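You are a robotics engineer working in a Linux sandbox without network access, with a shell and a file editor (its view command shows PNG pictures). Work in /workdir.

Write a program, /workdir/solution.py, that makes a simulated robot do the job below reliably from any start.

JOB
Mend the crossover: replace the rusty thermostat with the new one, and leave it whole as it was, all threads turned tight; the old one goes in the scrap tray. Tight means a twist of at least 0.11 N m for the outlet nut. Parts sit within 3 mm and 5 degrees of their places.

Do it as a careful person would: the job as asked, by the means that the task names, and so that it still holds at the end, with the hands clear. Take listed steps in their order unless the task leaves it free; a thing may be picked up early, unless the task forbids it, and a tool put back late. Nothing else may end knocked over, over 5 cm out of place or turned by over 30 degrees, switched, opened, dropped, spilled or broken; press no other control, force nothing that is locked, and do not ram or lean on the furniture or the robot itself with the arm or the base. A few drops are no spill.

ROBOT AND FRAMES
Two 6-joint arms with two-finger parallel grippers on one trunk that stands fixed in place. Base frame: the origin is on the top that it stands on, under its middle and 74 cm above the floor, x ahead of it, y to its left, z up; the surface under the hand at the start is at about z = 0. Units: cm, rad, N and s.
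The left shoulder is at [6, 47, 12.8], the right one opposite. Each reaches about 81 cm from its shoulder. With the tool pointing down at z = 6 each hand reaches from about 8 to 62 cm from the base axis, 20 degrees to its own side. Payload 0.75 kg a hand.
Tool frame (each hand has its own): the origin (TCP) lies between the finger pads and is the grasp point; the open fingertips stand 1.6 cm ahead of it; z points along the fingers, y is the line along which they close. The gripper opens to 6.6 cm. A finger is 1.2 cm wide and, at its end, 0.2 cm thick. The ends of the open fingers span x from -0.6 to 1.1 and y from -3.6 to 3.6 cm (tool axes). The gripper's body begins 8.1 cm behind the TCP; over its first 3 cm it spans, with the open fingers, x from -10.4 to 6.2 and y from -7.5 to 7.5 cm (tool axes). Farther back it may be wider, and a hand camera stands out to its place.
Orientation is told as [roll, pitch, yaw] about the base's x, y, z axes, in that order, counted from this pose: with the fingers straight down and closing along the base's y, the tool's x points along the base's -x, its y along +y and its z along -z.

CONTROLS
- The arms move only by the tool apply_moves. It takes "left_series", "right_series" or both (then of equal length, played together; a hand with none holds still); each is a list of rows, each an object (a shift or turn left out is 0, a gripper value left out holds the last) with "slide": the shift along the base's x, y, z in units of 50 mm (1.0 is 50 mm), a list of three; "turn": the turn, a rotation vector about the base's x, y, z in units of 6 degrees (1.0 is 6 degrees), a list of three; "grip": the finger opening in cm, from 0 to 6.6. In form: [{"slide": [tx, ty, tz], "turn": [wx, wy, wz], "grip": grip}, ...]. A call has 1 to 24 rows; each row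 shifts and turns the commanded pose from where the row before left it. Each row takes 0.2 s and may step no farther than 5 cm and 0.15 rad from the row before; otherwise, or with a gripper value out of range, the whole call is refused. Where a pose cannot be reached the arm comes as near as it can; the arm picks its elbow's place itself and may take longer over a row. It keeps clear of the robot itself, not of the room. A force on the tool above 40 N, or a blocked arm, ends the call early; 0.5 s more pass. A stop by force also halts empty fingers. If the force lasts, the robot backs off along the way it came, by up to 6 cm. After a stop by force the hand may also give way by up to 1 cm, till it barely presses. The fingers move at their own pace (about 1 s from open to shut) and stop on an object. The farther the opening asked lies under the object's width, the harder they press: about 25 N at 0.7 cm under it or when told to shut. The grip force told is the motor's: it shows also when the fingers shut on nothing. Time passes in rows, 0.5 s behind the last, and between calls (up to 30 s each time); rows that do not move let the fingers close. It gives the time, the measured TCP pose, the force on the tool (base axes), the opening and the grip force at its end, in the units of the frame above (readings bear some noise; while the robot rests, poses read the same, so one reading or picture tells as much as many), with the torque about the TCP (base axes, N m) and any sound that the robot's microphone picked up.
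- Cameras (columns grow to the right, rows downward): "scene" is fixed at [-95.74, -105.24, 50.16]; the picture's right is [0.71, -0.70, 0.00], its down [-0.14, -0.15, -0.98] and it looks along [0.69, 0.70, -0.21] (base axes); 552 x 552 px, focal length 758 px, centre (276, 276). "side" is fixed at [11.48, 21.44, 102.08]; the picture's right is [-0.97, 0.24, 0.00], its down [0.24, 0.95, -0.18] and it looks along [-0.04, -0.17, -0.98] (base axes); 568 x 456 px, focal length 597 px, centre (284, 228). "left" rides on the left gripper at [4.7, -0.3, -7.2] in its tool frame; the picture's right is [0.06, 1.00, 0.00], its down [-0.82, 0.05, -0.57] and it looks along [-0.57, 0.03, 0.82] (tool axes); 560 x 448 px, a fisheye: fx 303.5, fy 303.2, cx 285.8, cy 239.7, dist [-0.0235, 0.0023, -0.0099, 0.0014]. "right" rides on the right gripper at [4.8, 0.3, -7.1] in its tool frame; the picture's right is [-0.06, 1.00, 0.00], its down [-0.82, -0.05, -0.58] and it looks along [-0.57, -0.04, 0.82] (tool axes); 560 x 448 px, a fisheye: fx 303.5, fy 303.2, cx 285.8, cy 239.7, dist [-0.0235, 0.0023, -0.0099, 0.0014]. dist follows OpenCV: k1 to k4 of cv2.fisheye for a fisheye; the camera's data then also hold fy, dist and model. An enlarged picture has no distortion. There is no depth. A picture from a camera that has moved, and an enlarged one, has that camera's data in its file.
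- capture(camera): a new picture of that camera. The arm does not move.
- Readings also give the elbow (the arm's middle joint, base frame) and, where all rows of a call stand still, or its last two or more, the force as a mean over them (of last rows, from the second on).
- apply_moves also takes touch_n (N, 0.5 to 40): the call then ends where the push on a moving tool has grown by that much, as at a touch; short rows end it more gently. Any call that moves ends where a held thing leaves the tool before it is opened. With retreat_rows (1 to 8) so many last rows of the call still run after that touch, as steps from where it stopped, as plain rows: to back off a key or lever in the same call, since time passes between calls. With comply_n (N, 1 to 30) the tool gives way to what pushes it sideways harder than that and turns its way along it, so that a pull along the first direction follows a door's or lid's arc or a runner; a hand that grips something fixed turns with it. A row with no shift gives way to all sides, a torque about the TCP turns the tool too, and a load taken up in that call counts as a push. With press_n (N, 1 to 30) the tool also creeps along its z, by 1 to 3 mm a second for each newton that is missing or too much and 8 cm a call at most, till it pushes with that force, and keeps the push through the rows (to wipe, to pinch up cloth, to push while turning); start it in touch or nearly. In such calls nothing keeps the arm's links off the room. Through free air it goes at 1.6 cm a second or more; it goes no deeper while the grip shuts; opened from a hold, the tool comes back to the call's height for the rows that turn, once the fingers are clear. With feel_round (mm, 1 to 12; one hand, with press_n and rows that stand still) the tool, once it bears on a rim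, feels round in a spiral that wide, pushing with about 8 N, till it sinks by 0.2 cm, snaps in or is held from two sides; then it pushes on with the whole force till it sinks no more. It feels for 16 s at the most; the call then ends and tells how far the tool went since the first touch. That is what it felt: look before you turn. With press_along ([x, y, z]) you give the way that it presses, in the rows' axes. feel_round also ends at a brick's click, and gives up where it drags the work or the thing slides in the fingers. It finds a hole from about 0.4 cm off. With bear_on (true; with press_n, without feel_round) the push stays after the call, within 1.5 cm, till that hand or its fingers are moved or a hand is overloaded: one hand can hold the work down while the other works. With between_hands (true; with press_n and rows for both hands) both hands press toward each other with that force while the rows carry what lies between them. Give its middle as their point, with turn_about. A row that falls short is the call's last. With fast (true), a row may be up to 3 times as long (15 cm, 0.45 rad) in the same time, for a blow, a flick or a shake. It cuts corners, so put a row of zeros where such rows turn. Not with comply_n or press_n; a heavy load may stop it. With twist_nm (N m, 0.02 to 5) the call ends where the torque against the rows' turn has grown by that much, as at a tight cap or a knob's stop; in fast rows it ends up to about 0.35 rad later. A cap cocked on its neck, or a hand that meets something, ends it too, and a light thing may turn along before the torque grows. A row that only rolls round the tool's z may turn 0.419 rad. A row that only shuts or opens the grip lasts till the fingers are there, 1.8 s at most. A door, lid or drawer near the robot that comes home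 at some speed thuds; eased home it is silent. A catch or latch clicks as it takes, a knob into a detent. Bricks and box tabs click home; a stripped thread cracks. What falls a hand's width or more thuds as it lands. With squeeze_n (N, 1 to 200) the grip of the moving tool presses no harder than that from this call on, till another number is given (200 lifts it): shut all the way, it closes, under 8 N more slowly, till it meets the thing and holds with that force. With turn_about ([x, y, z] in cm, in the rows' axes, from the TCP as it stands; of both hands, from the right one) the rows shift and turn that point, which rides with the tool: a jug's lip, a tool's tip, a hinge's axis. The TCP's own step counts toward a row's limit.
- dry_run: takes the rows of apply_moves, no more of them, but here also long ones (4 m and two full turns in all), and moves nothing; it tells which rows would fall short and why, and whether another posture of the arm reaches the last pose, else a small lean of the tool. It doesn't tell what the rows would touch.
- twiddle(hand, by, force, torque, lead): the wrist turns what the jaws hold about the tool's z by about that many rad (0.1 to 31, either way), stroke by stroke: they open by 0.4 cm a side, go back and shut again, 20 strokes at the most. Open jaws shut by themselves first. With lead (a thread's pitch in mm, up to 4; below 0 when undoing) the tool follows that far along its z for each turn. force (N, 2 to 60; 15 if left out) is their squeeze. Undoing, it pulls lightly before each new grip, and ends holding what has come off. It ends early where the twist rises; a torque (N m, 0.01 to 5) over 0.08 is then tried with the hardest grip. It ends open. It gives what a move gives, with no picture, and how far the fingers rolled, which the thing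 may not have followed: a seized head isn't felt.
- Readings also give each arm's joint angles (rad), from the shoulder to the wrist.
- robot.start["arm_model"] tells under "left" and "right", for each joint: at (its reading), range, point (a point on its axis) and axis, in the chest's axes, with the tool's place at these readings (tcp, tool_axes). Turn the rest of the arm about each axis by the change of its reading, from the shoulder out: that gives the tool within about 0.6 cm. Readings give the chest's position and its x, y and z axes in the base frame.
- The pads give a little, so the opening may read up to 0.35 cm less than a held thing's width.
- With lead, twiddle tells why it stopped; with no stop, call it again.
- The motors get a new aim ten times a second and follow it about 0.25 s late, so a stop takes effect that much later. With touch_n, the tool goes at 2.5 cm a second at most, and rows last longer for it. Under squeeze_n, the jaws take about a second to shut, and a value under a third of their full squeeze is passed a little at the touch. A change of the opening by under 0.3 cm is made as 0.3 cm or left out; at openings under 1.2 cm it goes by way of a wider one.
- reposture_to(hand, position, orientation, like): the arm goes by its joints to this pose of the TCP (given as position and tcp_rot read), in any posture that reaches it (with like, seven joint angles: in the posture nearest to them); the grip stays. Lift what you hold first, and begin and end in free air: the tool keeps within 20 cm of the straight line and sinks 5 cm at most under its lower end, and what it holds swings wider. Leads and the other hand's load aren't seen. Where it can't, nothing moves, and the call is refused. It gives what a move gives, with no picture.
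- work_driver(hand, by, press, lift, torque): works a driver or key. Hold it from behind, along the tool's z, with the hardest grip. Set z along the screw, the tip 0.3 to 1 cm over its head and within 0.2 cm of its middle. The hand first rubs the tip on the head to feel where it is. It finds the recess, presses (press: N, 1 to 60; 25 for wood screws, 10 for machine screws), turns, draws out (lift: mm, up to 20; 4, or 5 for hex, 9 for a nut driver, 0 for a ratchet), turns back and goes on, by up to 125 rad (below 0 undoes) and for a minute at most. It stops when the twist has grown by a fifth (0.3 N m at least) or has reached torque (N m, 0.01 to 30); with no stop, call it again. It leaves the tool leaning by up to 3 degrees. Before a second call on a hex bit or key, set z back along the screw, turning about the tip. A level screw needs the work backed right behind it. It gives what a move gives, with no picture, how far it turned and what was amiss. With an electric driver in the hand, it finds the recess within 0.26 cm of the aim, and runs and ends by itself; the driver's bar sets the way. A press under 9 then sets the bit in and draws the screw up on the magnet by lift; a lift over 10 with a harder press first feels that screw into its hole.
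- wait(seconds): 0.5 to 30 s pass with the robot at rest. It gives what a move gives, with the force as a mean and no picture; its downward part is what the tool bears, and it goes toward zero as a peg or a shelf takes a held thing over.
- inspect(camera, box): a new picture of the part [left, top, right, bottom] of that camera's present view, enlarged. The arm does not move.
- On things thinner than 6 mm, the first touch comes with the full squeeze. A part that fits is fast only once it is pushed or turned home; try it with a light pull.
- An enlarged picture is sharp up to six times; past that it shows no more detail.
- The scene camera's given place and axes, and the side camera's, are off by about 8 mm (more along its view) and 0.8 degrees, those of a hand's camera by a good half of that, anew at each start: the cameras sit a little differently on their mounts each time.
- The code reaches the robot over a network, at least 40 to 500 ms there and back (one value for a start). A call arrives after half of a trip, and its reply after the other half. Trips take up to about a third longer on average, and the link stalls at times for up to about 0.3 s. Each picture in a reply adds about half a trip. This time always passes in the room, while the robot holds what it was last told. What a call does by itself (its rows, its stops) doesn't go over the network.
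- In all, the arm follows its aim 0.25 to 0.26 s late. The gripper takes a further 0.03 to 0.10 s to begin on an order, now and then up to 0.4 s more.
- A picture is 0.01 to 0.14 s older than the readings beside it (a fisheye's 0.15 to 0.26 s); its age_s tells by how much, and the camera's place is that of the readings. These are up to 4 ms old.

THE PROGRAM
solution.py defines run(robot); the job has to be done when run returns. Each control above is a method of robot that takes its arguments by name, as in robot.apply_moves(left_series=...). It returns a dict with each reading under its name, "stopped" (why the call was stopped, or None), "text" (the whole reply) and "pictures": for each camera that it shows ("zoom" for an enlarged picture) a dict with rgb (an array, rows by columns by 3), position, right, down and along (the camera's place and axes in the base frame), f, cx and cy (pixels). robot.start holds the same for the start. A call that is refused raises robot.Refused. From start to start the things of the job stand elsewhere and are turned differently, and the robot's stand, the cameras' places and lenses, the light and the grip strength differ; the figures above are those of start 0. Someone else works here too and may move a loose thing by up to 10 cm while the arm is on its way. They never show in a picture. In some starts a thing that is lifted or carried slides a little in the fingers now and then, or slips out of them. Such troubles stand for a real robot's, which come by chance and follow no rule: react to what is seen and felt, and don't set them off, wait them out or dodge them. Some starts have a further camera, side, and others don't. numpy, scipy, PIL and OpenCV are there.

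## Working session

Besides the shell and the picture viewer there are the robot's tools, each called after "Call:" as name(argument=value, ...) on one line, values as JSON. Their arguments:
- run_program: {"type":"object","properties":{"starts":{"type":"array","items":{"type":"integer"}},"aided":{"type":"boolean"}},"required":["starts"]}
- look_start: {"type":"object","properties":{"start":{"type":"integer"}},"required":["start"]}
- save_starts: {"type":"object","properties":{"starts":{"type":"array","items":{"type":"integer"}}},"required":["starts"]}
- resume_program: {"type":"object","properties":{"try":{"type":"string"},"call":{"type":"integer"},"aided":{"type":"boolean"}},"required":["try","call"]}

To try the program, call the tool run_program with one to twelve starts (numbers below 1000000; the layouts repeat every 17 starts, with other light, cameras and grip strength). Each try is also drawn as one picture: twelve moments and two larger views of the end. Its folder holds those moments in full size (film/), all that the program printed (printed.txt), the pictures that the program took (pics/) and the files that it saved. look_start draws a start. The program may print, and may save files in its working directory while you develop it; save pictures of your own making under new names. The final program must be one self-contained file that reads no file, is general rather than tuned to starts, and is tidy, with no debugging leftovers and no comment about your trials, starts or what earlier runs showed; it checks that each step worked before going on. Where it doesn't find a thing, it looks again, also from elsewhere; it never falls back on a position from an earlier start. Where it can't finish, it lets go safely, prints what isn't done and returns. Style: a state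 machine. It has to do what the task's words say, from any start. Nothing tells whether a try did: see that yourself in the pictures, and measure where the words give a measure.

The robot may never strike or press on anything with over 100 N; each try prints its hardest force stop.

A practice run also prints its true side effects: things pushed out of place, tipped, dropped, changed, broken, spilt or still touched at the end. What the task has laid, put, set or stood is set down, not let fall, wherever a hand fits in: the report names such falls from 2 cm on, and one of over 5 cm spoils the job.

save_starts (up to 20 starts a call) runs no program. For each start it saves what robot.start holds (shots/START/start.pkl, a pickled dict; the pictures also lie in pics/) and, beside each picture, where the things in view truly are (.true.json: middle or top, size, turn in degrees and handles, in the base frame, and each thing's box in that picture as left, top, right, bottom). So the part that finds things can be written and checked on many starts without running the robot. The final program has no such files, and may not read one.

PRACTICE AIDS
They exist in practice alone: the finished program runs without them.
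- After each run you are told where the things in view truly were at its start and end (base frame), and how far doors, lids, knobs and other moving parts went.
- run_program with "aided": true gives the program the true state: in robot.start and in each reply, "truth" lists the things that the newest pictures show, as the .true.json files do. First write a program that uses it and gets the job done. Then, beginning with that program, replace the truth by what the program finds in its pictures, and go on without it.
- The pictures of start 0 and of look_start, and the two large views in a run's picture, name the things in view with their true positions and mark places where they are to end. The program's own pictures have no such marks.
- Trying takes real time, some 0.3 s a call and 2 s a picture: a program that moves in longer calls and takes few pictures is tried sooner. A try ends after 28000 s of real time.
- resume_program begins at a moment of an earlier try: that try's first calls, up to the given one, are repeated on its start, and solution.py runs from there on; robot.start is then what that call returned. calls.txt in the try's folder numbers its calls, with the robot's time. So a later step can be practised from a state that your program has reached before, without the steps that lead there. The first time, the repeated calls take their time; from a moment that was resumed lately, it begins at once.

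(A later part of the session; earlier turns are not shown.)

```bash
cd /workdir && wc -l src/* && cat src/g_job.py
```

```text
  200 src/a_geom.py
   83 src/b_parts.py
  337 src/c_vision.py
  347 src/d_arm.py
  274 src/e_bench.py
  169 src/f_plan.py
  446 src/g_job.py
    6 src/header.txt
 1862 total


# ---------------------------------------------------------------- the job

# Poses of the left hand in the base frame, mirrored for the right: the tips' x, y and z, then yaw and pitch in degrees.
HOME = (25, 36, 26, -120, 0)
LOOKOUTS = [(17, 9, 27, 0, 15), (22, 24, 28, -90, 10), (26, 24, 28, -140, 10)]
MORE_LOOKOUTS = [(26, 17, 26, -30, 10), (12, 24, 28, -60, 10), (34, 36, 28, 0, 20)]
LOOKOUT_SLACK, NUT_SQUEEZE, TIGHT = 0.8, 33, 0.22
TRIES = 10


class Job:
    """A state machine: what is known of the bench decides the next state, so a step that fails is simply met again."""

    def __init__(self, robot):
        self.robot = robot
        self.arms = [Arm(robot, "left"), Arm(robot, "right")]
        self.bench = Bench()
        self.plan = Planner(self.bench, self.arms)
        self.surveyed, self.checked, self.away = False, False, set()
        self.tries = Counter()

    def run(self):
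        while True:
            self.recover()
            state, thing = self.next_state()
            if state is None:
                return self.finish("Done: the new thermostat is in, both nuts are tight, the old one is in the scrap tray.")
            self.tries[state, thing] += 1
            if self.tries[state, thing] > TRIES:
                return self.finish("Not done: " + "; ".join(self.left_to_do()) + ".")
            try:
                self.enter(state, thing)
            except (Trouble, self.robot.Refused) as trouble:
                print("%s: %s" % (state.__name__, trouble))

    def enter(self, state, thing):
        state(thing)

    def next_state(self):
        bench = self.bench
        if not self.surveyed:
            return self.survey, None
        if bench.lost():
            return self.search, bench.lost()[0]
        due, stack = self.due(), bench.stack
        if due is None:
            return None if self.checked else self.check, None
        self.checked = False
        over = [thing for thing in stack[stack.index(due) + 1:] + bench.nuts if thing.mounted] if due in stack else []
        for thing in bench.things:
            if thing.place == HELD:
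                if thing is not due or over or not thing.holds_well() or self.plan.goal(thing, self.goals(thing)) is None:
                    return self.park, thing
                return self.scrap if thing is bench.old else self.fit, thing
        thing = over[-1] if over else due
        if thing in bench.nuts and thing.place in (SEATED, THREADED, ASKEW):
            return self.screw if thing is due and thing.place == THREADED else self.unscrew, thing
        return self.take, thing

    def due(self):
        """The first thing that is not yet where it has to end."""
        return next((thing for thing in self.bench.stack + self.bench.nuts if not self.is_done(thing)), None)

    def is_done(self, thing):
        return thing.place == (SCRAPPED if thing is self.bench.old else SEATED)

    def goals(self, thing):
        if thing is self.bench.old:
            return [pose(self.bench.tray.pose[:3, 3] * [1, 1, 0] + 0.4 * Z) @ spin(k * 45 * DEG) for k in range(8)]
        return thing.alike(thing.seat)

    def left_to_do(self):
        notes = ["the %s is still %s" % (thing.name, thing.place) 
                 for thing in self.bench.stack + self.bench.nuts if not self.is_done(thing)]
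        return notes or ["the mended crossover could not be checked"]

    # ---- states

    def survey(self, _):
        """Finds the crossover, learns from it how the arms truly stand, and finds what else is on the bench."""
        bench, shots = self.bench, []
        for arm in self.arms:
            self.go_home(arm)
        for arm in self.arms:
            self.away.add(arm)
            for lookout in LOOKOUTS + MORE_LOOKOUTS:
                if not arm.oriented:
                    arm.follow([arm.solve(arm.station(*lookout))])
                    arm.orient(arm.look(), bench.parts(bench.outlet))
            if not arm.oriented:
                raise Trouble("the crossover was not found")
            for lookout in LOOKOUTS:
                arm.follow([arm.solve(arm.station(*lookout))])
                shots.append(self.look(arm))
            self.go_home(arm)
        guess = nudged(self.arms[0].base, between(self.arms[0].base, self.arms[1].base) / 2)
        fit = measure(MAST, guess, [1, 1, 0.5, 0.001, 0.001, 0.02], shots, bench.others(bench.mast))
        bench.mast.pose, bench.mast.place = fit.pose if fit.match > 0.4 else guess, LOOSE
        bench.chart_free(shots)
        for thing in (bench.leaflet, bench.tray, bench.holder, bench.new):
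            bench.find(thing, shots)
        bench.chart_free(shots)
        self.surveyed = True

    def search(self, thing):
        """Follows up a lead to a lost thing, from two sides. When no lead is left, it looks all over the bench."""
        if thing.leads:
            (spot, afar), thing.leads = thing.leads[0], thing.leads[1:]
            height = (16 if afar or norm(spot[:2]) < 15 else 9) + 0.6 * thing.radius
            shots = [self.look_from(arm, T) for arm, T in self.plan.viewpoints(spot, height)]
            found = self.bench.find(thing, shots, spot, height + 3, fallen=thing.seat is not None, leads=int(afar))
        else:
            shots = [self.look_from(arm, arm.station(*lookout)) for arm in self.arms for lookout in LOOKOUTS + MORE_LOOKOUTS]
            found = self.bench.find(thing, shots)
        if not found:
            raise Trouble("the %s was not found" % thing.name)
        self.tries[self.search, thing] = 0

    def take(self, thing):
        """Grips and lifts a thing. A nut that is met by its flange is gripped again, higher up."""
        onward = thing is self.due() and tilt(thing.pose) < LYING
        try:
            arm, grasp, width, gap = self.plan.grasp(thing, self.goals(thing) if onward else ())
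        except Trouble:
            thing.lose()
            raise
        self.close_in(arm, thing, lambda: thing.squared() @ grasp, gap)
        arm.settle(thing.squared() @ grasp)
        arm.grip(0)
        if thing in self.bench.nuts and width == thing.width and arm.width > width + 0.15:
            arm.grip(gap)
            arm.settle(raised(arm.pose, 0.4))
            arm.grip(0)
        if abs(arm.width - width) > 0.3 + 0.05 * width:
            thing.lose()
            raise Trouble("the jaws did not close on the " + thing.name)
        self.lift(arm, thing)

    def park(self, thing):
        for _ in range(3):
            goal = self.plan.parking(thing)
            self.travel(thing.arm, raised(goal, HOVER) @ inv(thing.held))
            if self.bench.is_bare(goal[:3, 3], thing, self.watch(thing)):
                return self.set_down(thing, goal, LOOSE)
        raise Trouble("the spots for the %s were taken" % thing.name)

    def scrap(self, thing):
        tray = self.bench.tray
        goal = self.plan.goal(thing, self.goals(thing))
        within = inv(tray.pose) @ goal
        for height, slack in ((CRUISE_Z, 1.2), (HOVER, 0.4)):
            self.travel(thing.arm, raised(goal, height) @ inv(thing.held))
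            self.confirm(tray, self.watch(thing), slack)
            goal[:2, 3] = (tray.pose @ within)[:2, 3]
        self.set_down(thing, goal, SCRAPPED)

    def fit(self, thing):
        """Lowers the held thing into its place; a nut is also started on its thread."""
        arm, is_nut = thing.arm, thing in self.bench.nuts
        if is_nut:
            _, first, span = self.plan.strokes(thing, [arm])
            goal = pose(thing.seat[:3, 3]) @ spin(heading(hand_at((0, 0, 0), first + span) @ thing.held))
        else:
            goal = self.plan.goal(thing, self.goals(thing))
        self.travel(arm, raised(goal, thing.clear + 1.5) @ inv(thing.held))
        self.check_hold(thing)
        for _ in range(6):
            arm.move(raised(goal, thing.mouth + 0.7) @ inv(thing.held), pace=0.4)
            self.check_hold(thing)
            if self.offer(thing, goal):
                break
        else:
            raise Trouble("the %s does not go into its place" % thing.name)
        if is_nut:
            return self.start_thread(thing, span)
        if thing.mouth > 1:
            arm.move(raised(arm.pose, -thing.off_seat()[1] - 0.3), pace=0.2)
        self.let_go(thing, ASKEW)
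        if thing.sits_well():
            thing.place = SEATED

    def unscrew(self, nut):
        arm, first, span = self.take_stand(nut, 0)
        nut.place = THREADED if nut.place == SEATED else nut.place
        while nut.turns < THREAD_TURNS + 3:
            first = self.seize(arm, nut, first)
            self.turn(arm, nut, span)
            if nut.turns > THREAD_TURNS - 0.7 and self.comes_up(arm):
                return self.lift(arm, nut)
            arm.grip(nut.gap)
            arm.roll(-span)
        nut.turns = THREAD_TURNS - 1
        raise Trouble("the nut does not come off")

    def screw(self, nut):
        arm, first, span = self.take_stand(nut, 1)
        last = first + span
        while nut.turns > -3:
            last = self.seize(arm, nut, last)
            tight = self.tighten(arm, nut, span)
            arm.grip(nut.gap)
            if tight:
                arm.move(raised(arm.pose, 2), pace=0.5)
                self.confirm(nut, self.look(arm), 0.2)
                nut.place, nut.turns = (SEATED, 0.0) if nut.sits_well() else (ASKEW, max(nut.turns, 0.0))
                return
            arm.roll(span)
        nut.turns = 1.0
        raise Trouble("the nut does not get tight")

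    def check(self, _):
        """Tries each nut once more, and looks at the outlet and at the scrap."""
        bench = self.bench
        for nut in bench.nuts:
            self.screw(nut)
        for thing in (bench.outlet, bench.old):
            arm, T = self.plan.viewpoints(thing.middle, 18)[0]
            shot = self.look_from(arm, T)
            self.confirm(thing, shot, 0.3 if thing.mounted else 1.0)
            if thing.mounted and not thing.sits_well():
                thing.place = ASKEW
        self.checked = True

    def finish(self, report):
        """Sets down what is still held, takes the hands clear and reports."""
        for arm in self.arms:
            for _ in range(3):
                try:
                    self.recover()
                    if self.bench.in_hand(arm):
                        self.park(self.bench.in_hand(arm))
                    self.go_home(arm)
                    break
                except (Trouble, self.robot.Refused) as trouble:
                    print("finish: %s" % trouble)
        print(report)

    def recover(self):
        """After any stop: each arm gets a known command, and a hand that holds nothing on purpose lets go."""
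        for arm in self.arms:
            thing = self.bench.in_hand(arm)
            if not arm.anchored:
                arm.rest()
                arm.anchor()
            if thing and arm.width < 0.5 * min(thing.width, 0.5):
                thing.pose = arm.pose @ thing.held
                thing.lose()
            if arm.shut and not self.bench.in_hand(arm):
                arm.grip(min(arm.width + 1, OPEN))

    # ---- going and looking

    def go_home(self, arm):
        home = arm.station(*HOME)
        arm.follow(sum(self.plan.route(arm, home, arm.width), []) if self.surveyed else [arm.solve(home)])
        self.away.discard(arm)

    def travel(self, arm, target, width=None):
        """Only one arm works at a time: the other goes home first. The jaws take their new width high up."""
        for other in self.away - {arm}:
            self.go_home(other)
        self.away.add(arm)
        same_width = width is None or abs(width - arm.width) < 0.25
        step = between(arm.pose, target)
        if same_width and norm(step[:2]) < 1.5 and norm(step[3:]) < 0.2:
            return arm.move(target)
        up, onward = self.plan.route(arm, target, arm.width if same_width else width)
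        if same_width:
            return arm.follow(up + onward)
        if up:
            arm.follow(up)
        arm.grip(width)
        arm.follow(onward)

    def look(self, arm):
        """A picture, by which the arm first corrects where it thinks it is."""
        view, outlet = arm.look(), self.bench.outlet
        if outlet.place == SEATED and outlet.pose is outlet.seat:
            arm.locate(view, [(CROSSOVER, HERE), (OUTLET, outlet.seat)], self.bench.parts(outlet))
        else:
            arm.locate(view, [(CROSSOVER, HERE)], self.bench.parts())
        return arm.shot(view)

    def look_from(self, arm, T):
        self.travel(arm, T, None if self.bench.in_hand(arm) else OPEN)
        return self.look(arm)

    def confirm(self, thing, shot, slack):
        """Measures a thing where it should be. One that isn't there may just lie otherwise than was thought."""
        if not self.bench.see(thing, shot, slack):
            was_loose = thing.place == LOOSE
            thing.lose()
            if was_loose and thing.seat is not None:
                self.bench.find(thing, [shot], thing.middle, 3, fallen=True, leads=0)
            raise Trouble("the %s is not where it was" % thing.name)

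    def watch(self, thing):
        """Measures how the held thing lies in the hand, and with that where it is."""
        arm = thing.arm
        shot = self.look(arm)
        thing.pose = arm.pose @ thing.held
        thing.made_out = any(self.bench.see(thing, shot, slack) for slack in (0.2, 0.6, 1.4))
        thing.held = inv(arm.pose) @ thing.pose
        return shot

    def check_hold(self, thing):
        shot = self.watch(thing)
        if not thing.holds_well():
            raise Trouble("the %s has slid in the fingers" % thing.name)
        return shot

    # ---- handling

    def close_in(self, arm, thing, grasp, gap):
        """Comes down over the hand's pose grasp(), measuring the thing twice on the way."""
        self.travel(arm, raised(grasp(), HOVER), gap)
        self.confirm(thing, self.look(arm), 0.2 if thing.place == SEATED else LOOKOUT_SLACK)
        top = apply(thing.pose, thing.shape[1].points)[:, 2].max()
        arm.move(raised(grasp(), max(top + 0.7 - tip_of(grasp())[2], 1.4)), pace=0.5)
        self.confirm(thing, self.look(arm), 0.2)

    def lift(self, arm, thing):
        rise = thing.clear + 1.2 if thing.mounted else 2.5
        thing.arm, thing.held, thing.place = arm, inv(arm.pose) @ thing.pose, HELD
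        arm.move(raised(arm.pose, rise), pace=0.3)
        self.watch(thing)

    def set_down(self, thing, goal, place):
        arm = thing.arm
        if thing.made_out:
            arm.move(raised(goal, 1.2) @ inv(thing.held), pace=0.5)
            arm.move(raised(goal, -0.1) @ inv(thing.held), pace=0.2)
        arm.touch_down(4 if thing.made_out else 20)
        self.let_go(thing, place)

    def let_go(self, thing, place):
        """Opens the hand, draws it up and measures where the thing has stayed."""
        arm = thing.arm
        arm.ease()
        thing.pose, thing.place = arm.pose @ thing.held, place
        arm.grip(min(arm.width + thing.gap - thing.width, OPEN))
        arm.move(raised(arm.pose, 3.2), pace=0.4)
        self.confirm(thing, self.look(arm), 0.6 if place == LOOSE and thing.topples() else 0.3)

    def offer(self, thing, goal):
        """Centres the held thing just over its place and lets it down. Returns whether it went in."""
        arm = thing.arm
        turn = wrap(heading(goal) - heading(arm.pose @ thing.held))
        if abs(turn) * thing.radius > 0.06 and thing is not self.bench.ring:
            arm.twist(turn)
        lead = thing.shape[0].middle * Z
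        arm.align(apply(thing.held, lead), apply(goal, lead))
        wanted = max(thing.mouth - 0.5, 0)
        arm.sink(apply(arm.pose @ thing.held, lead)[2] - apply(goal, lead)[2] - wanted + 0.2 * (thing.shape is not NUT))
        if thing is self.bench.new:
            arm.wiggle(0.4, 0.35)
        if thing in self.bench.nuts:
            return self.is_on_stud(thing)
        self.check_hold(thing)
        aside, above, _, _ = thing.off_seat()
        return aside < thing.snug and above < wanted + 0.42

    # ---- nuts

    def take_stand(self, nut, end):
        """Brings the open jaws over the nut, at the first (0) or the last (1) yaw of their strokes."""
        arm, first, span = self.plan.strokes(nut, self.arms)
        self.close_in(arm, nut, lambda: self.on_flats(nut, first + end * span), nut.gap)
        return arm, heading(self.on_flats(nut, first)[:3, :3] @ DOWN), span

    @staticmethod
    def on_flats(nut, yaw):
        height = NUT_GRIP_Z + PITCH * np.clip(nut.turns, 0, THREAD_TURNS)
        return hand_at(nut.seat[:3, 3] + height * Z, yaw + wrap(heading(nut.pose) - yaw, 60 * DEG))

    def seize(self, arm, nut, yaw):
        """Shuts the jaws on two flats of the nut; their width tells if they met its corners or its flange."""
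        for _ in range(3):
            target = self.on_flats(nut, yaw)
            arm.settle(target)
            arm.grip(0, NUT_SQUEEZE)
            width = arm.width
            if abs(width - nut.width) < 0.12:
                return heading(target[:3, :3] @ DOWN)
            arm.grip(nut.gap)
            arm.move(raised(target, 1.6), pace=0.5)
            self.confirm(nut, self.look(arm), 0.3)
        raise Trouble("the jaws do not get the nut's flats")

    @staticmethod
    def turn(arm, nut, angle):
        arm.roll(angle)
        nut.turns += angle / (2 * np.pi)
        nut.pose = pose(nut.seat[:3, 3] + PITCH * np.clip(nut.turns, 0, THREAD_TURNS) * Z) @ spin(heading(nut.pose) + angle)

    @staticmethod
    def comes_up(arm):
        """A light pull on the gripped nut, and another if it gives."""
        height = tip_of(arm.pose)[2]
        for rise in (0.13, 0.4):
            arm.sink(-0.65)
            if tip_of(arm.pose)[2] - height < rise:
                return False
        return True

    def is_on_stud(self, nut):
        """Whether the nut is centred on the stud's end. Bearing on it, it shows its true height, and so its true distance."""
        nut.arm.touch_down(2)
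        eye = self.check_hold(nut).camera[:3, 3]
        sight = nut.pose[:3, 3] - eye
        error = (STUD_Z - 0.12 - nut.pose[2, 3]) / sight[2]
        if abs(error) > 0.04:
            return False
        nut.pose, nut.nearer = pose(error * sight) @ nut.pose, float(np.clip(nut.nearer + error, 0.96, 1.005))
        nut.held = inv(nut.arm.pose) @ nut.pose
        return nut.off_seat()[0] < nut.snug

    def start_thread(self, nut, span):
        arm = nut.arm
        nut.turns = THREAD_TURNS
        self.turn(arm, nut, -span)
        if self.comes_up(arm):
            raise Trouble("the nut has not caught its thread")
        arm.ease()
        nut.place = THREADED
        arm.grip(nut.gap)

    def tighten(self, arm, nut, span):
        """One stroke home, in small steps once the nut is nearly down. Returns whether it got tight.

        A tight nut takes more torque than the wrist's own friction, and at last pries the jaws apart.
        """
        step = span if nut.turns - span / (2 * np.pi) > 0.6 else 10 * DEG
        width = arm.width
        for _ in range(round(span / step)):
            self.turn(arm, nut, -step)
            if arm.torque - np.median(arm.idle_torques) > TIGHT or arm.width - width > 0.08:
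                return True
            arm.idle_torques.append(arm.torque)
        return False


def run(robot):
    Job(robot).run()
```

```bash
cd /workdir && cat src/f_plan.py
```

```text
# ---------------------------------------------------------------- choosing grasps, spots and ways

HOVER, CRUISE_Z = 4.5, 11.5
NEVER = 1e6
DETOURS = np.array([[1, 0, 0, 0, 0, 0], [0, 0.6, -1, 0, 0.4, 0], [0, 0, 0, 0, 0, 1]])    # the arm swings, stretches, rolls
FINGER_POINTS = {side: np.vstack([scattered(solid.wires(0.5), 22) for solid in FINGERS[side]]) for side in (-1, 1)}


def hand_points(width):
    return np.vstack([FINGER_POINTS[side] + side * width / 2 * Y for side in (-1, 1)] + [HAND_BODY])


def steps(first, last):
    return np.linspace(first, last, int(np.ceil(np.abs((last - first) / [0.05, 0.05, 0.07, 0.2, 0.2, 0.2]).max())) + 1)


class Planner:
    def __init__(self, bench, arms):
        self.bench, self.arms, self.random = bench, arms, np.random.default_rng(0)

    def crowding(self, T, width, *but):
        """0 where the hand has all the room that it likes, 1 where it touches something."""
        local = hand_points(width)
        points = apply(T, local)
        liked = np.interp(-local[:, 2], [-TIP_Z, 4, 7], [0.3, 1.5, 3.5])
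        ground = min([0] + [apply(thing.pose, corners(thing.shape))[:, 2].min() for thing in but if thing.place == LOOSE])
        return float(np.clip(1 - np.minimum(self.bench.room(points, *but), points[:, 2] - ground) / liked, 0, None).max())

    def strain(self, arm, T, width, *but):
        """What it costs the arm to come down to T and work there."""
        q = arm.solve(T)
        over = None if q is None else arm.solve(raised(T, HOVER + 0.5), q)
        if over is None or q[4] * over[4] < 0.05:
            return NEVER
        overhead = np.vstack([apply(raised(T, height), HAND_BODY) for height in np.linspace(HOVER, max(22 - T[2, 3], HOVER), 4)])
        crowding = max(self.crowding(T, width, *but), 1.2 - self.bench.room(overhead, *but).min() / 3)
        if crowding > 0.9:
            return NEVER
        stretched, straight, wound = max(1.2 - q[2], 0), max(0.5 - abs(q[4]), 0), max(np.abs(q[[3, 5]]).max() - 2.6, 0)
        return 12 * crowding ** 2 + 4 * stretched ** 2 + 5 * straight + 4 * wound

    def grasps(self, thing, at):
        """All the arms and holds by which the thing can be taken at that pose, each with its cost."""
        choices = [(cost + self.strain(arm, at @ grasp, gap, thing), arm, grasp, width, gap)
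                   for arm in self.arms for grasp, cost, width, gap in thing.holds(at)]
        return sorted((choice for choice in choices if choice[0] < NEVER), key=lambda choice: choice[0])

    def grasp(self, thing, goals):
        """The best arm and hold for taking the thing on to one of the goals or, without any, to bare bench."""
        choices = []
        for cost, arm, grasp, width, gap in self.grasps(thing, thing.squared())[:12]:
            onward = [self.strain(arm, goal @ grasp, gap, thing, self.bench.tray) for goal in goals]
            if not goals and tilt(thing.pose) < LYING:
                onward = [choice[0] for choice in self.spots(thing, arm, inv(grasp))]
            choices.append((cost + min(onward + [50]), arm, grasp, width, gap))
        return self.best(choices, "no hand can get at the " + thing.name)

    def goal(self, thing, goals):
        """The goal at which the held thing is put most easily, or None."""
        costs = [self.strain(thing.arm, goal @ inv(thing.held), thing.gap, thing, self.bench.tray) for goal in goals]
        return goals[int(np.argmin(costs))] if min(costs) < NEVER else None

    def spots(self, thing, arm, held, down=-Z, shunned=()):
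        """Poses on bare bench for a thing held so, with that way down and away from the shunned points; with costs."""
        grid, room, choices = self.bench.grid, self.bench.bare_around(thing), []
        reach = np.linalg.norm((grid - apply(arm.base, arm.pivots[0]))[..., :2], axis=2)
        remote = ((reach - 38) / 14) ** 2 + 0.12 * np.linalg.norm(grid, axis=2) + NEVER * (reach > 62)
        for point in shunned:
            remote += 0.2 * np.maximum(8 + thing.radius - np.linalg.norm(grid - point * [1, 1, 0], axis=2), 0) ** 2
        for turn in np.arange(-150, 181, 30) * DEG:
            lie = spin(turn) @ laid(thing.shape, thing.pose, down)
            footprint = np.round(scattered(apply(lie, corners(thing.shape))[:, :2], 24)).astype(int)
            around = np.min([np.roll(room, -offset, (0, 1)) for offset in footprint], 0)
            awkward = remote + 0.2 * np.maximum(5 - around, 0) ** 2 + NEVER * (around < 1.3)
            for _ in range(3):
                k = np.unravel_index(awkward.argmin(), awkward.shape)
                goal = pose(grid[k]) @ lie
                cost = awkward[k] + self.strain(arm, goal @ inv(held), max(thing.gap, (arm.width + 1.5) * arm.shut), thing)
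                if cost < NEVER:
                    choices.append((cost + 0.2 * abs(turn), goal))
                awkward[np.linalg.norm(grid - grid[k], axis=2) < 6] = NEVER
        return choices

    def parking(self, thing):
        """A pose on bare bench for the held thing: upright, or else lying so that it can be righted from there.

        It keeps out of the way of the new thermostat, and a nut leaves the outlet its place.
        """
        new, outlet = self.bench.new, self.bench.outlet
        shunned = [new.pose[:3, 3]] * (new.place == LOOSE)
        if outlet.mounted and not new.mounted:
            for arm in self.arms:
                spots = self.spots(outlet, arm, inv(outlet.grasps[0][0]), shunned=shunned[:1])
                shunned += [min(spots, key=lambda spot: spot[0])[1][:3, 3]] if spots else []
        choices, hanging = [], thing.held[2, :3]
        for rest in rests(thing.shape) + [hanging]:
            lean, tilted = np.arccos(np.clip([rest @ hanging, -rest[2]], -1, 1))
            spared = np.clip(lean - 30 * DEG, 0, thing.topple)
            if lean - spared > 50 * DEG or choices and (rest is hanging or min(cost for cost, _ in choices) < 15 * tilted):
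                continue
            down = rot(unit(np.cross(rest, hanging)) * spared) @ rest
            for cost, goal in self.spots(thing, thing.arm, thing.held, down, shunned):
                if tilted > LYING:
                    cost += 15 * tilted + min([50] + [choice[0] for choice in self.grasps(thing, goal)])
                choices.append((cost, goal))
        return self.best(choices, "there is no room to set the %s down" % thing.name)[0]

    def strokes(self, nut, arms):
        """The arm for turning a nut, and the yaws between which the jaws can swing, both square to its flats."""
        choices = []
        for arm in arms:
            for first in heading(nut.pose if nut.mounted else nut.seat) + np.arange(6) * 60 * DEG:
                T = hand_at(nut.seat[:3, 3] + 0.5 * Z, first)
                q = arm.solve(T)
                cost, worst = self.strain(arm, T, nut.gap, nut, self.bench.outlet), 0
                for span in range(20, 241, 20):
                    if cost >= NEVER or max(abs(q[5]), abs(q[5] + arm.side * span * DEG)) > 2.9:
                        break
                    worst = max(worst, self.crowding(hand_at(tip_of(T), first + span * DEG), nut.gap, nut, self.bench.outlet))
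                    if span % 60 == 0 and worst < 0.9:
                        choices.append((4 * max(1.6 - q[2], 0) + 12 * worst ** 2 + 480 / span, arm, first, span * DEG))
        return self.best(choices, "no hand has room to turn the nut")

    def viewpoints(self, spot, height):
        """Two poses, from different sides, at which a hand's camera has a free view of a spot on the bench."""
        choices = []
        for arm in self.arms:
            for yaw in np.arange(8) * 45 * DEG:
                for back, extra in ((0, 0), (0, 5), (0, 10), (10, 0)):
                    T = pose(spot * [1, 1, 0]) @ spin(yaw) @ hand_at((2 - back, 0, height + extra), 0, 15 * DEG)
                    cost = self.strain(arm, raised(T, -3), OPEN) + 0.3 * (back + extra) + 20 * bool(self.bench.in_hand(arm))
                    choices.append((cost, arm, T))
        arm, T = self.best(choices, "no hand can look there")
        across = [choice for choice in choices if choice[1] is arm and 1.2 < norm(between(T, choice[2])[3:]) < 2.6 and choice[0] < NEVER]
        return [(arm, T)] + ([self.best(across, "")] if across else [])

    def route(self, arm, target, width):
        """Readings that lead up, and readings that lead on across and down to target with the jaws at that width."""
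        end = arm.solve(target)
        if end is None:
            raise Trouble("a pose is out of the %s arm's reach" % arm.name)
        thing = self.bench.in_hand(arm)
        local = hand_points(width)
        if thing:
            local = np.vstack([local, apply(thing.held, scattered(corners(thing.shape), 40))])
        hanging = max(local[:, 2].max() - TIP_Z, 0) + 7 * bool(self.bench.lost())
        columns = [(arm.column(arm.q, height), arm.column(end, height), height) for height in CRUISE_Z + hanging + np.array([0, 3, 7, 16])]
        choices = []
        for k, detour in enumerate(np.r_[[0 * X, -0.2 * X], self.random.normal(0, [0.3, 0.3, 1.2], (60, 3))]):
            for up, down, height in columns:
                via = (up[-1] + down[-1]) / 2 + detour @ DETOURS
                across = np.vstack([steps(up[-1], via)[:-1], steps(via, down[-1])])
                room = self.bench.room(np.vstack([apply(arm.true(q)[0], local) for q in across]), thing, most=3.0)
                room = room.reshape(len(across), -1).min(1)
                if room.min() > 0.3 and arm.allows(via):
                    cost = ((3 - room) ** 2).sum() + 0.15 * height + 8 * norm(detour * [1, 1, 0.2])
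                    choices.append((cost, up[1:], list(across[1:-1]) + down[::-1]))
            if k and choices and min(choice[0] for choice in choices) < 12 + k:
                break
        return self.best(choices, "there is no free way for the %s arm" % arm.name)

    @staticmethod
    def best(choices, otherwise):
        cost, *choice = min(choices, key=lambda choice: choice[0], default=[NEVER])
        if cost >= NEVER:
            raise Trouble(otherwise)
        return choice
```

```bash
cd /workdir && cat src/d_arm.py
```

```text
# ---------------------------------------------------------------- one arm and its camera

JOINTS = [0, 1, 3, 4, 5, 6]
DOWN = np.diag([-1.0, 1.0, -1.0])
TIP = pose((0, 0, TIP_Z))
OPEN = 6.6


class Trouble(Exception):
    """A step did not work; the state machine looks again and decides how to go on."""


def hand_at(tip, yaw, pitch=0.0):
    """The tool pose whose axis passes the fingertips at tip; its camera looks along yaw, and down by pitch more."""
    return pose(tip, rot(Z * yaw) @ rot(Y * pitch) @ DOWN) @ inv(TIP)


def fingers(width):
    return [(FINGERS[side], pose((0, side * width / 2, 0))) for side in (-1, 1)]


def tip_of(T):
    return apply(T, TIP[:3, 3])


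def told_pose(picture):
    axes = np.c_[picture["right"], picture["down"], picture["along"]]
    return pose(picture["position"], Rotation.from_matrix(axes).as_matrix())


class Arm:
    """Moves a hand in the work frame.

    The joints read wrongly by degrees and stick by friction. A Kalman filter, fed by sights of the crossover,
    learns where the hand truly is; its state is the work's place (6), the joints' offsets (6), their sag (6)
    and what their coarse readings leave out (6). Each joint's aim is led by its friction.
    """

    def __init__(self, robot, name):
        self.robot, self.name = robot, name
        self.side = 1 if name == "left" else -1
        model = robot.start["arm_model"][name]
        chest = pose(robot.start["chest position"], np.array(robot.start["chest axes"]).T)
        self.zero, self.limits = np.array(model["at"])[JOINTS], np.array(model["range"])[JOINTS]
        self.axes = unit(np.array(model["axis"])[JOINTS] @ chest[:3, :3].T)
        self.pivots = apply(chest, np.array(model["point"])[JOINTS])
        self.flange = chest @ pose(model["tcp"], Rotation.from_matrix(np.array(model["tool_axes"]).T).as_matrix())
        self.work, self.oriented = HERE, False
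        self.shut, self.idle_torques = False, [0.1]
        self.errors = np.zeros(24)
        self.doubt = np.diag(np.r_[2, 2, 0.6, 0.003, 0.003, 0.06, 0.02, 0.02, 0.03, 0.04, 0.05, 0.06,
                                   [0.02] * 6, [5e-4] * 6] ** 2)
        self.note(robot.start)
        self.aim, self.anchored, self.rows = self.q, False, 0
        self.told_mount = inv(self.chain(self.q)[0]) @ told_pose(robot.start["pictures"][name])
        self.mount, self.mount_fits = self.told_mount, []

    def note(self, reply):
        q = np.array(reply[self.name + "_joint angles"])[JOINTS]
        moved = np.abs(q - getattr(self, "q", q))
        for j in np.nonzero(moved > 0.0011)[0]:
            self.errors[18 + j] = self.doubt[18 + j] = self.doubt[:, 18 + j] = 0
            self.doubt[18 + j, 18 + j] = 5e-4 ** 2
            self.doubt[6 + j, 6 + j] += 0.002 ** 2 * moved[j]
        self.q = q
        self.width, self.squeeze = reply[self.name + "_grip_width"], reply[self.name + "_grasp_force"]
        self.torque = reply[self.name + "_ft_torque"][2]
        self.stopped = reply["stopped"]
        return reply

    # ---- kinematics

    def chain(self, q):
        """The tool's pose in the base frame and its Jacobian."""
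        T, axes, pivots = np.eye(4), np.empty((6, 3)), np.empty((6, 3))
        for j, R in enumerate(rot(self.axes * (q - self.zero)[:, None])):
            axes[j], pivots[j] = T[:3, :3] @ self.axes[j], apply(T, self.pivots[j])
            T = T @ pose(self.pivots[j] - R @ self.pivots[j], R)
        T = T @ self.flange
        return T, np.r_[np.cross(axes, T[:3, 3] - pivots).T, axes.T]

    def true(self, q):
        """The tool's true pose in the work frame at these readings, its Jacobian, and the joints' loads."""
        T, J = self.chain(q)
        load = -(J[2] + np.cross(J[3:].T, T[:3, :3] @ [-1, 0, -11])[:, 2]) / 40
        T, J = self.chain(q + self.errors[6:12] + self.errors[12:18] * load + self.errors[18:])
        base = self.base
        return base @ T, np.r_[base[:3, :3] @ J[:3], base[:3, :3] @ J[3:]], load

    @property
    def base(self):
        """The base frame in the work frame."""
        return nudged(HERE, self.errors[:6]) @ inv(self.work)

    @property
    def pose(self):
        return self.true(self.q)[0]

    def levers(self, point):
        """How a point that rides on the tool moves with each joint."""
        T, J, _ = self.true(self.q)
        return J[:3] + np.cross(J[3:].T, T[:3, :3] @ point).T

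    def station(self, x, y, z, yaw, pitch):
        """A pose given for the left hand in the base frame."""
        return self.base @ hand_at((x, self.side * y, z), self.side * yaw * DEG, pitch * DEG)

    def allows(self, q):
        return bool(((q > self.limits[:, 0] + [0.05, 0.05, 0.3, 0.05, 0.05, 0.03]) & (q < self.limits[:, 1] - 0.03)).all())

    def solve(self, target, q=None):
        """The readings at which the tool is truly at target, or None."""
        if q is None:
            aim = inv(self.base) @ target
            swing = -self.side * np.arctan2(aim[1, 3] - self.pivots[0, 1], aim[0, 3] - self.pivots[0, 0])
            q = np.array([swing, 0, 1.5, 0, 1.6, wrap(swing + self.side * heading(aim[:3, :3] @ DOWN))])
        for _ in range(40):
            T, J, _ = self.true(q)
            miss = between(T, target)
            if norm(miss * [1, 1, 1, 20, 20, 20]) < 2e-3:
                return q if self.allows(q) else None
            step = np.linalg.solve(J.T @ J + 1e-6 * np.eye(6), J.T @ miss)
            q = q + step * min(1, 0.4 / np.abs(step).max())
        return None

    # ---- moving

    def band(self, q):
        """How far each joint's aim leads its reading while that falls (first row) or rises (second row)."""
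        reach = norm((self.chain(q)[0][:3, 3] - self.pivots[0])[:2])
        return DEG * np.array([[-0.28, -0.049 * reach, -1.0, -0.16, -0.29, -0.3],
                               [0.15, 0.8 - 0.018 * reach, 0.03, 0.2, 0.2, 0.25]])

    def anchor(self):
        """Gives the arm a known command: the pose at which it stands. Steps counted from there drift in time."""
        aim = self.q + self.band(self.q).mean(0)
        T = self.chain(aim)[0]
        self.note(self.robot.reposture_to(hand=self.name, position=T[:3, 3].tolist(), like=np.insert(aim, 2, 0).tolist(),
                                          orientation=Rotation.from_matrix(T[:3, :3] @ DOWN).as_euler("xyz").tolist()))
        self.aim, self.anchored, self.rows = aim, True, 0

    def send(self, aims, grip=None, **options):
        """Plays joint aims, one for each row."""
        poses = [self.chain(q)[0] for q in [self.aim] + aims]
        steps = [between(a, b) for a, b in zip(poses, poses[1:])]
        rows = [{"slide": (s[:3] / 5).round(5).tolist(), "turn": (s[3:] / (6 * DEG)).round(5).tolist()} for s in steps]
        if grip is not None:
            rows[0]["grip"] = float(grip)
        for first in range(0, len(rows), 24):
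            self.note(self.robot.apply_moves(**{self.name + "_series": rows[first:first + 24]}, **options))
            behind = np.abs(aims[:first + 24][-1] - self.q - self.band(self.q).mean(0)).max()
            if self.stopped or behind > 5 * DEG:
                self.aim, self.anchored = self.q, False
                raise Trouble(self.stopped or "the %s arm fell short" % self.name)
        self.aim, self.rows = aims[-1], self.rows + len(rows)

    def follow(self, path, pace=1.0, **options):
        """Takes the joints through the readings in path. Each gets its slack taken up first, and is eased at the end."""
        if self.rows > 40:
            self.anchor()
        aims, here, way = [self.aim], self.q, np.zeros(6)

        def aim_at(q, way):
            low, high = self.band(q)
            aim = q + low + (high - low) * (way + 1) / 2
            turn, step = np.abs(aim - aims[-1]), between(self.chain(aims[-1])[0], self.chain(aim)[0])
            rows = max(norm(step[:3]) / (2.6 * pace), turn[:3].max() / 0.075, norm(step[3:]) / 0.14, 1)
            aims.extend(np.linspace(aims[-1], aim, int(np.ceil(rows)) + 1)[1:])

        for q in path:
            moves = np.abs(q - here) > 0.0012
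            new_way = np.where(moves, np.sign(q - here), way)
            if (new_way != way)[1:3].any():
                aim_at(here, new_way)
            here, way = np.where(moves, q, here), new_way
            aim_at(here, way)
        aim_at(here, way)
        aim_at(here, 0)
        self.send(aims[1:], **options)

    def shift(self, joints, axes, point, goal, **options):
        """Takes a point that rides on the tool to goal along these axes, by these joints alone."""
        lever, turn = self.levers(point), np.zeros(6)
        turn[joints] = np.linalg.lstsq(lever[np.ix_(axes, joints)], (goal - apply(self.pose, point))[axes], rcond=0.05)[0]
        low, high = self.band(self.q)
        start = np.where(np.abs(turn) > 0.0012, self.q + np.where(turn > 0, high, low), self.aim)
        end = np.where(np.abs(turn) > 0.0012, self.q + turn + (low + high) / 2, self.aim)
        rows = int(np.ceil(norm(lever @ turn) / 0.15)) + 1
        self.send(list(np.linspace(start, start + turn, rows)) + [start + turn] * 2 + [end], **options)

    def align(self, point, goal, tolerance=0.05):
        """Brings a point on the tool to where it would sink right onto goal. The wrist does it, whose steps are the finest."""
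        way = self.levers(point)[:, 1]
        goal = goal + way * (apply(self.pose, point) - goal)[2] / way[2]
        miss, urge = 0 * Z, 0
        for attempt in range(8):
            before, miss = miss, (goal - apply(self.pose, point)) * [1, 1, 0]
            if norm(miss) < tolerance + 0.008 * attempt:
                break
            urge = urge + 0.6 if norm(miss - before) < 0.4 * norm(miss) else 0
            self.shift([3 if abs(np.sin(self.q[4])) > 0.5 else 0, 4], [0, 1], point, goal + urge * miss)

    def sink(self, depth, **options):
        """A short way down, or up, with the shoulder alone, which leaves the hand's aim as it is."""
        self.shift([1], [2], TIP[:3, 3], tip_of(self.pose) - depth * Z, **options)

    def touch_down(self, steps):
        """Sinks in so many short steps at the most, till the hand, or what it holds, bears on something."""
        for _ in range(steps):
            height = tip_of(self.pose)[2]
            self.sink(0.45)
            if height - tip_of(self.pose)[2] < 0.22:
                break

    def wiggle(self, radius, depth):
        """Circles with the wrist, widening and narrowing again, while the shoulder bears down as for so much depth."""
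        lever, middle = self.levers(TIP[:3, 3]), self.aim.copy()
        middle[1] = self.q[1] + self.band(self.q)[1, 1] - depth / lever[2, 1]
        aims = np.tile(middle, (24, 1))
        k = np.arange(24)
        loop = radius * np.interp(k, [0, 4, 15, 22], [0.3, 1, 1, 0]) * [np.cos(k * 0.8), np.sin(k * 0.8)]
        aims[:, 3:5] += np.linalg.solve(lever[:2, 3:5], loop).T
        self.send(list(aims))

    def ease(self, **options):
        """Stops pushing: every joint's aim goes to the middle of its slack."""
        self.send([self.q + self.band(self.q).mean(0)], **options)

    def roll(self, angle, step=0.4, **options):
        """Turns the hand about its own axis, to the left as seen from above."""
        turn = np.eye(6)[5] * self.side * angle
        self.send(list(np.linspace(self.aim, self.aim + turn, int(np.ceil(abs(angle) / step)) + 1)[1:]), **options)

    def twist(self, angle):
        """A small, exact roll."""
        self.follow([self.q + np.eye(6)[5] * self.side * angle])

    def move(self, *targets, pace=1.0, **options):
        """Straight lines through the targets."""
        path, q, here = [], self.q, self.pose
        for target in targets:
            step = between(here, target)
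            count = int(np.ceil(max(norm(step[:3]) / (2.3 * pace), norm(step[3:]) / 0.125, 1e-6)))
            for k in range(1, count + 1):
                q = self.solve(nudged(here, step * k / count), q)
                if q is None:
                    raise Trouble("a pose is out of the %s arm's reach" % self.name)
                path.append(q)
            here = target
        self.follow(path, pace, **options)

    def settle(self, target):
        """A short, slow move that ends with the fingertips right at their place."""
        self.move(target, pace=0.4)
        stuck = 0.0
        for _ in range(3):
            above = (tip_of(self.pose) - tip_of(target))[2]
            if abs(above) > 0.17:
                self.sink(above + stuck * np.sign(above))
                stuck = 0.15 if (tip_of(self.pose) - tip_of(target))[2] / above > 0.6 else 0.0
        self.align(TIP[:3, 3], tip_of(target), 0.09)

    def column(self, q, height):
        """The readings on the way straight up from q, till the tips are at that height; failing that, the arm swings up."""
        path = [q]
        rise = height - tip_of(self.true(q)[0])[2]
        count = int(np.ceil(rise / 2.3)) if rise > 0.3 else 0
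        for _ in range(count):
            T, J, _ = self.true(path[-1])
            q = self.solve(raised(T, rise / count), path[-1])
            straight = q is not None and np.abs(q - path[-1]).max() < 0.3
            path.append(q if straight else path[-1] + np.eye(6)[1] * rise / count / J[2, 1])
        return path

    def grip(self, width, force=200):
        if self.shut or abs(width - self.width) > 0.25:
            self.shut = width == 0
            self.send([self.aim], grip=width, squeeze_n=force)

    def rest(self):
        self.note(self.robot.wait(seconds=0.5))

    # ---- seeing

    def look(self):
        """A picture from the hand's camera, once the arm has come to rest."""
        for _ in range(4):
            time.sleep(0.3)
            picture = self.robot.capture(camera=self.name)["pictures"][self.name]
            if norm((told_pose(picture) - self.chain(self.q)[0] @ self.told_mount)[:3, 3]) < 0.16:
                break
            self.rest()
        return View(picture, np.vstack([apply(T, shape[0].core(0.5, 0.7)) for shape, T, _ in self.blockers()]))

    def blockers(self):
        return [(shape, inv(self.mount) @ at, 0.06) for shape, at in fingers(self.width)]

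    def shot(self, view):
        return Shot(view, self.pose @ self.mount, self.blockers())

    def find_mount(self, view):
        """Where the camera sits, from the way it sees the hand's own fingers. Returns whether that is settled."""
        scale = np.array([0.45, 0.45, 0.9, 0.005, 0.005, 0.005])
        sight = Sight(view, fingers(self.width), lambda x: inv(self.told_mount @ nudged(HERE, scale * x)))
        for _ in range(8):
            fit = Fit([sight], 6, len(self.mount_fits)).seek().polish()
            self.mount_fits.append((fit.match, inv(sight.place(fit.x))))
        match, self.mount = max(self.mount_fits, key=lambda fit: fit[0])
        return match > (0.92 if len(self.mount_fits) < 30 else 0.75)

    def orient(self, view, others):
        """Looks for the crossover, with its outlet on, anywhere on the bench, and takes it as the work frame."""
        if not self.find_mount(view):
            return
        shot = self.shot(view)
        for guesses in Chart([shot], [], (20, 0), 40, 1).places(WHOLE, [spin(k * 10 * DEG) for k in range(36)], 3):
            guesses = guesses[:12] + [T @ pose(2 * Y) @ spin(np.pi) for T in guesses[:12]]
            fit = max((measure(WHOLE, T, [1.5, 1.5, 1, 0.05, 0.05, 0.08], [shot], seeds=1) for T in guesses), key=Fit.worth)
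            if fit.match > 0.68 and fit.length > 700:
                self.work = pose(fit.pose[:3, 3] * [1, 1, 0]) @ spin(heading(fit.pose))
                self.oriented = self.locate(view, [(WHOLE, HERE)], others)
                if self.oriented:
                    return
                self.work = HERE

    def locate(self, view, parts, others):
        """Fits the crossover and what sits on it to a view. Returns whether it was seen."""
        T, J, load = self.true(self.q)
        shift = np.eye(6)
        shift[:3, 3:] = np.cross(np.eye(3), T[:3, 3] - self.errors[:3]).T
        H = np.c_[shift, J, J * load, J]
        expected = H @ self.doubt @ H.T
        root = np.linalg.cholesky(expected + np.diag(np.repeat([0.15, 0.008], 3) ** 2))
        sight = Sight(view, parts, lambda x: inv(nudged(T, root @ x) @ self.mount), self.shot(view).blockers(others))
        for seed in range(3):
            fit = Fit([sight], 6, seed).seek().polish()
            if fit.match > 0.62 or fit.length < 300:
                break
        if fit.match <= 0.62 or fit.length < 300:
            return False
        noise = root @ fit.spread @ root.T + np.diag(np.repeat([0.01, 0.0008], 3) ** 2)
        gain = self.doubt @ H.T @ np.linalg.inv(expected + noise)
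        self.errors = self.errors + gain @ (root @ fit.x)
        self.doubt = self.doubt - gain @ H @ self.doubt
        return True
```

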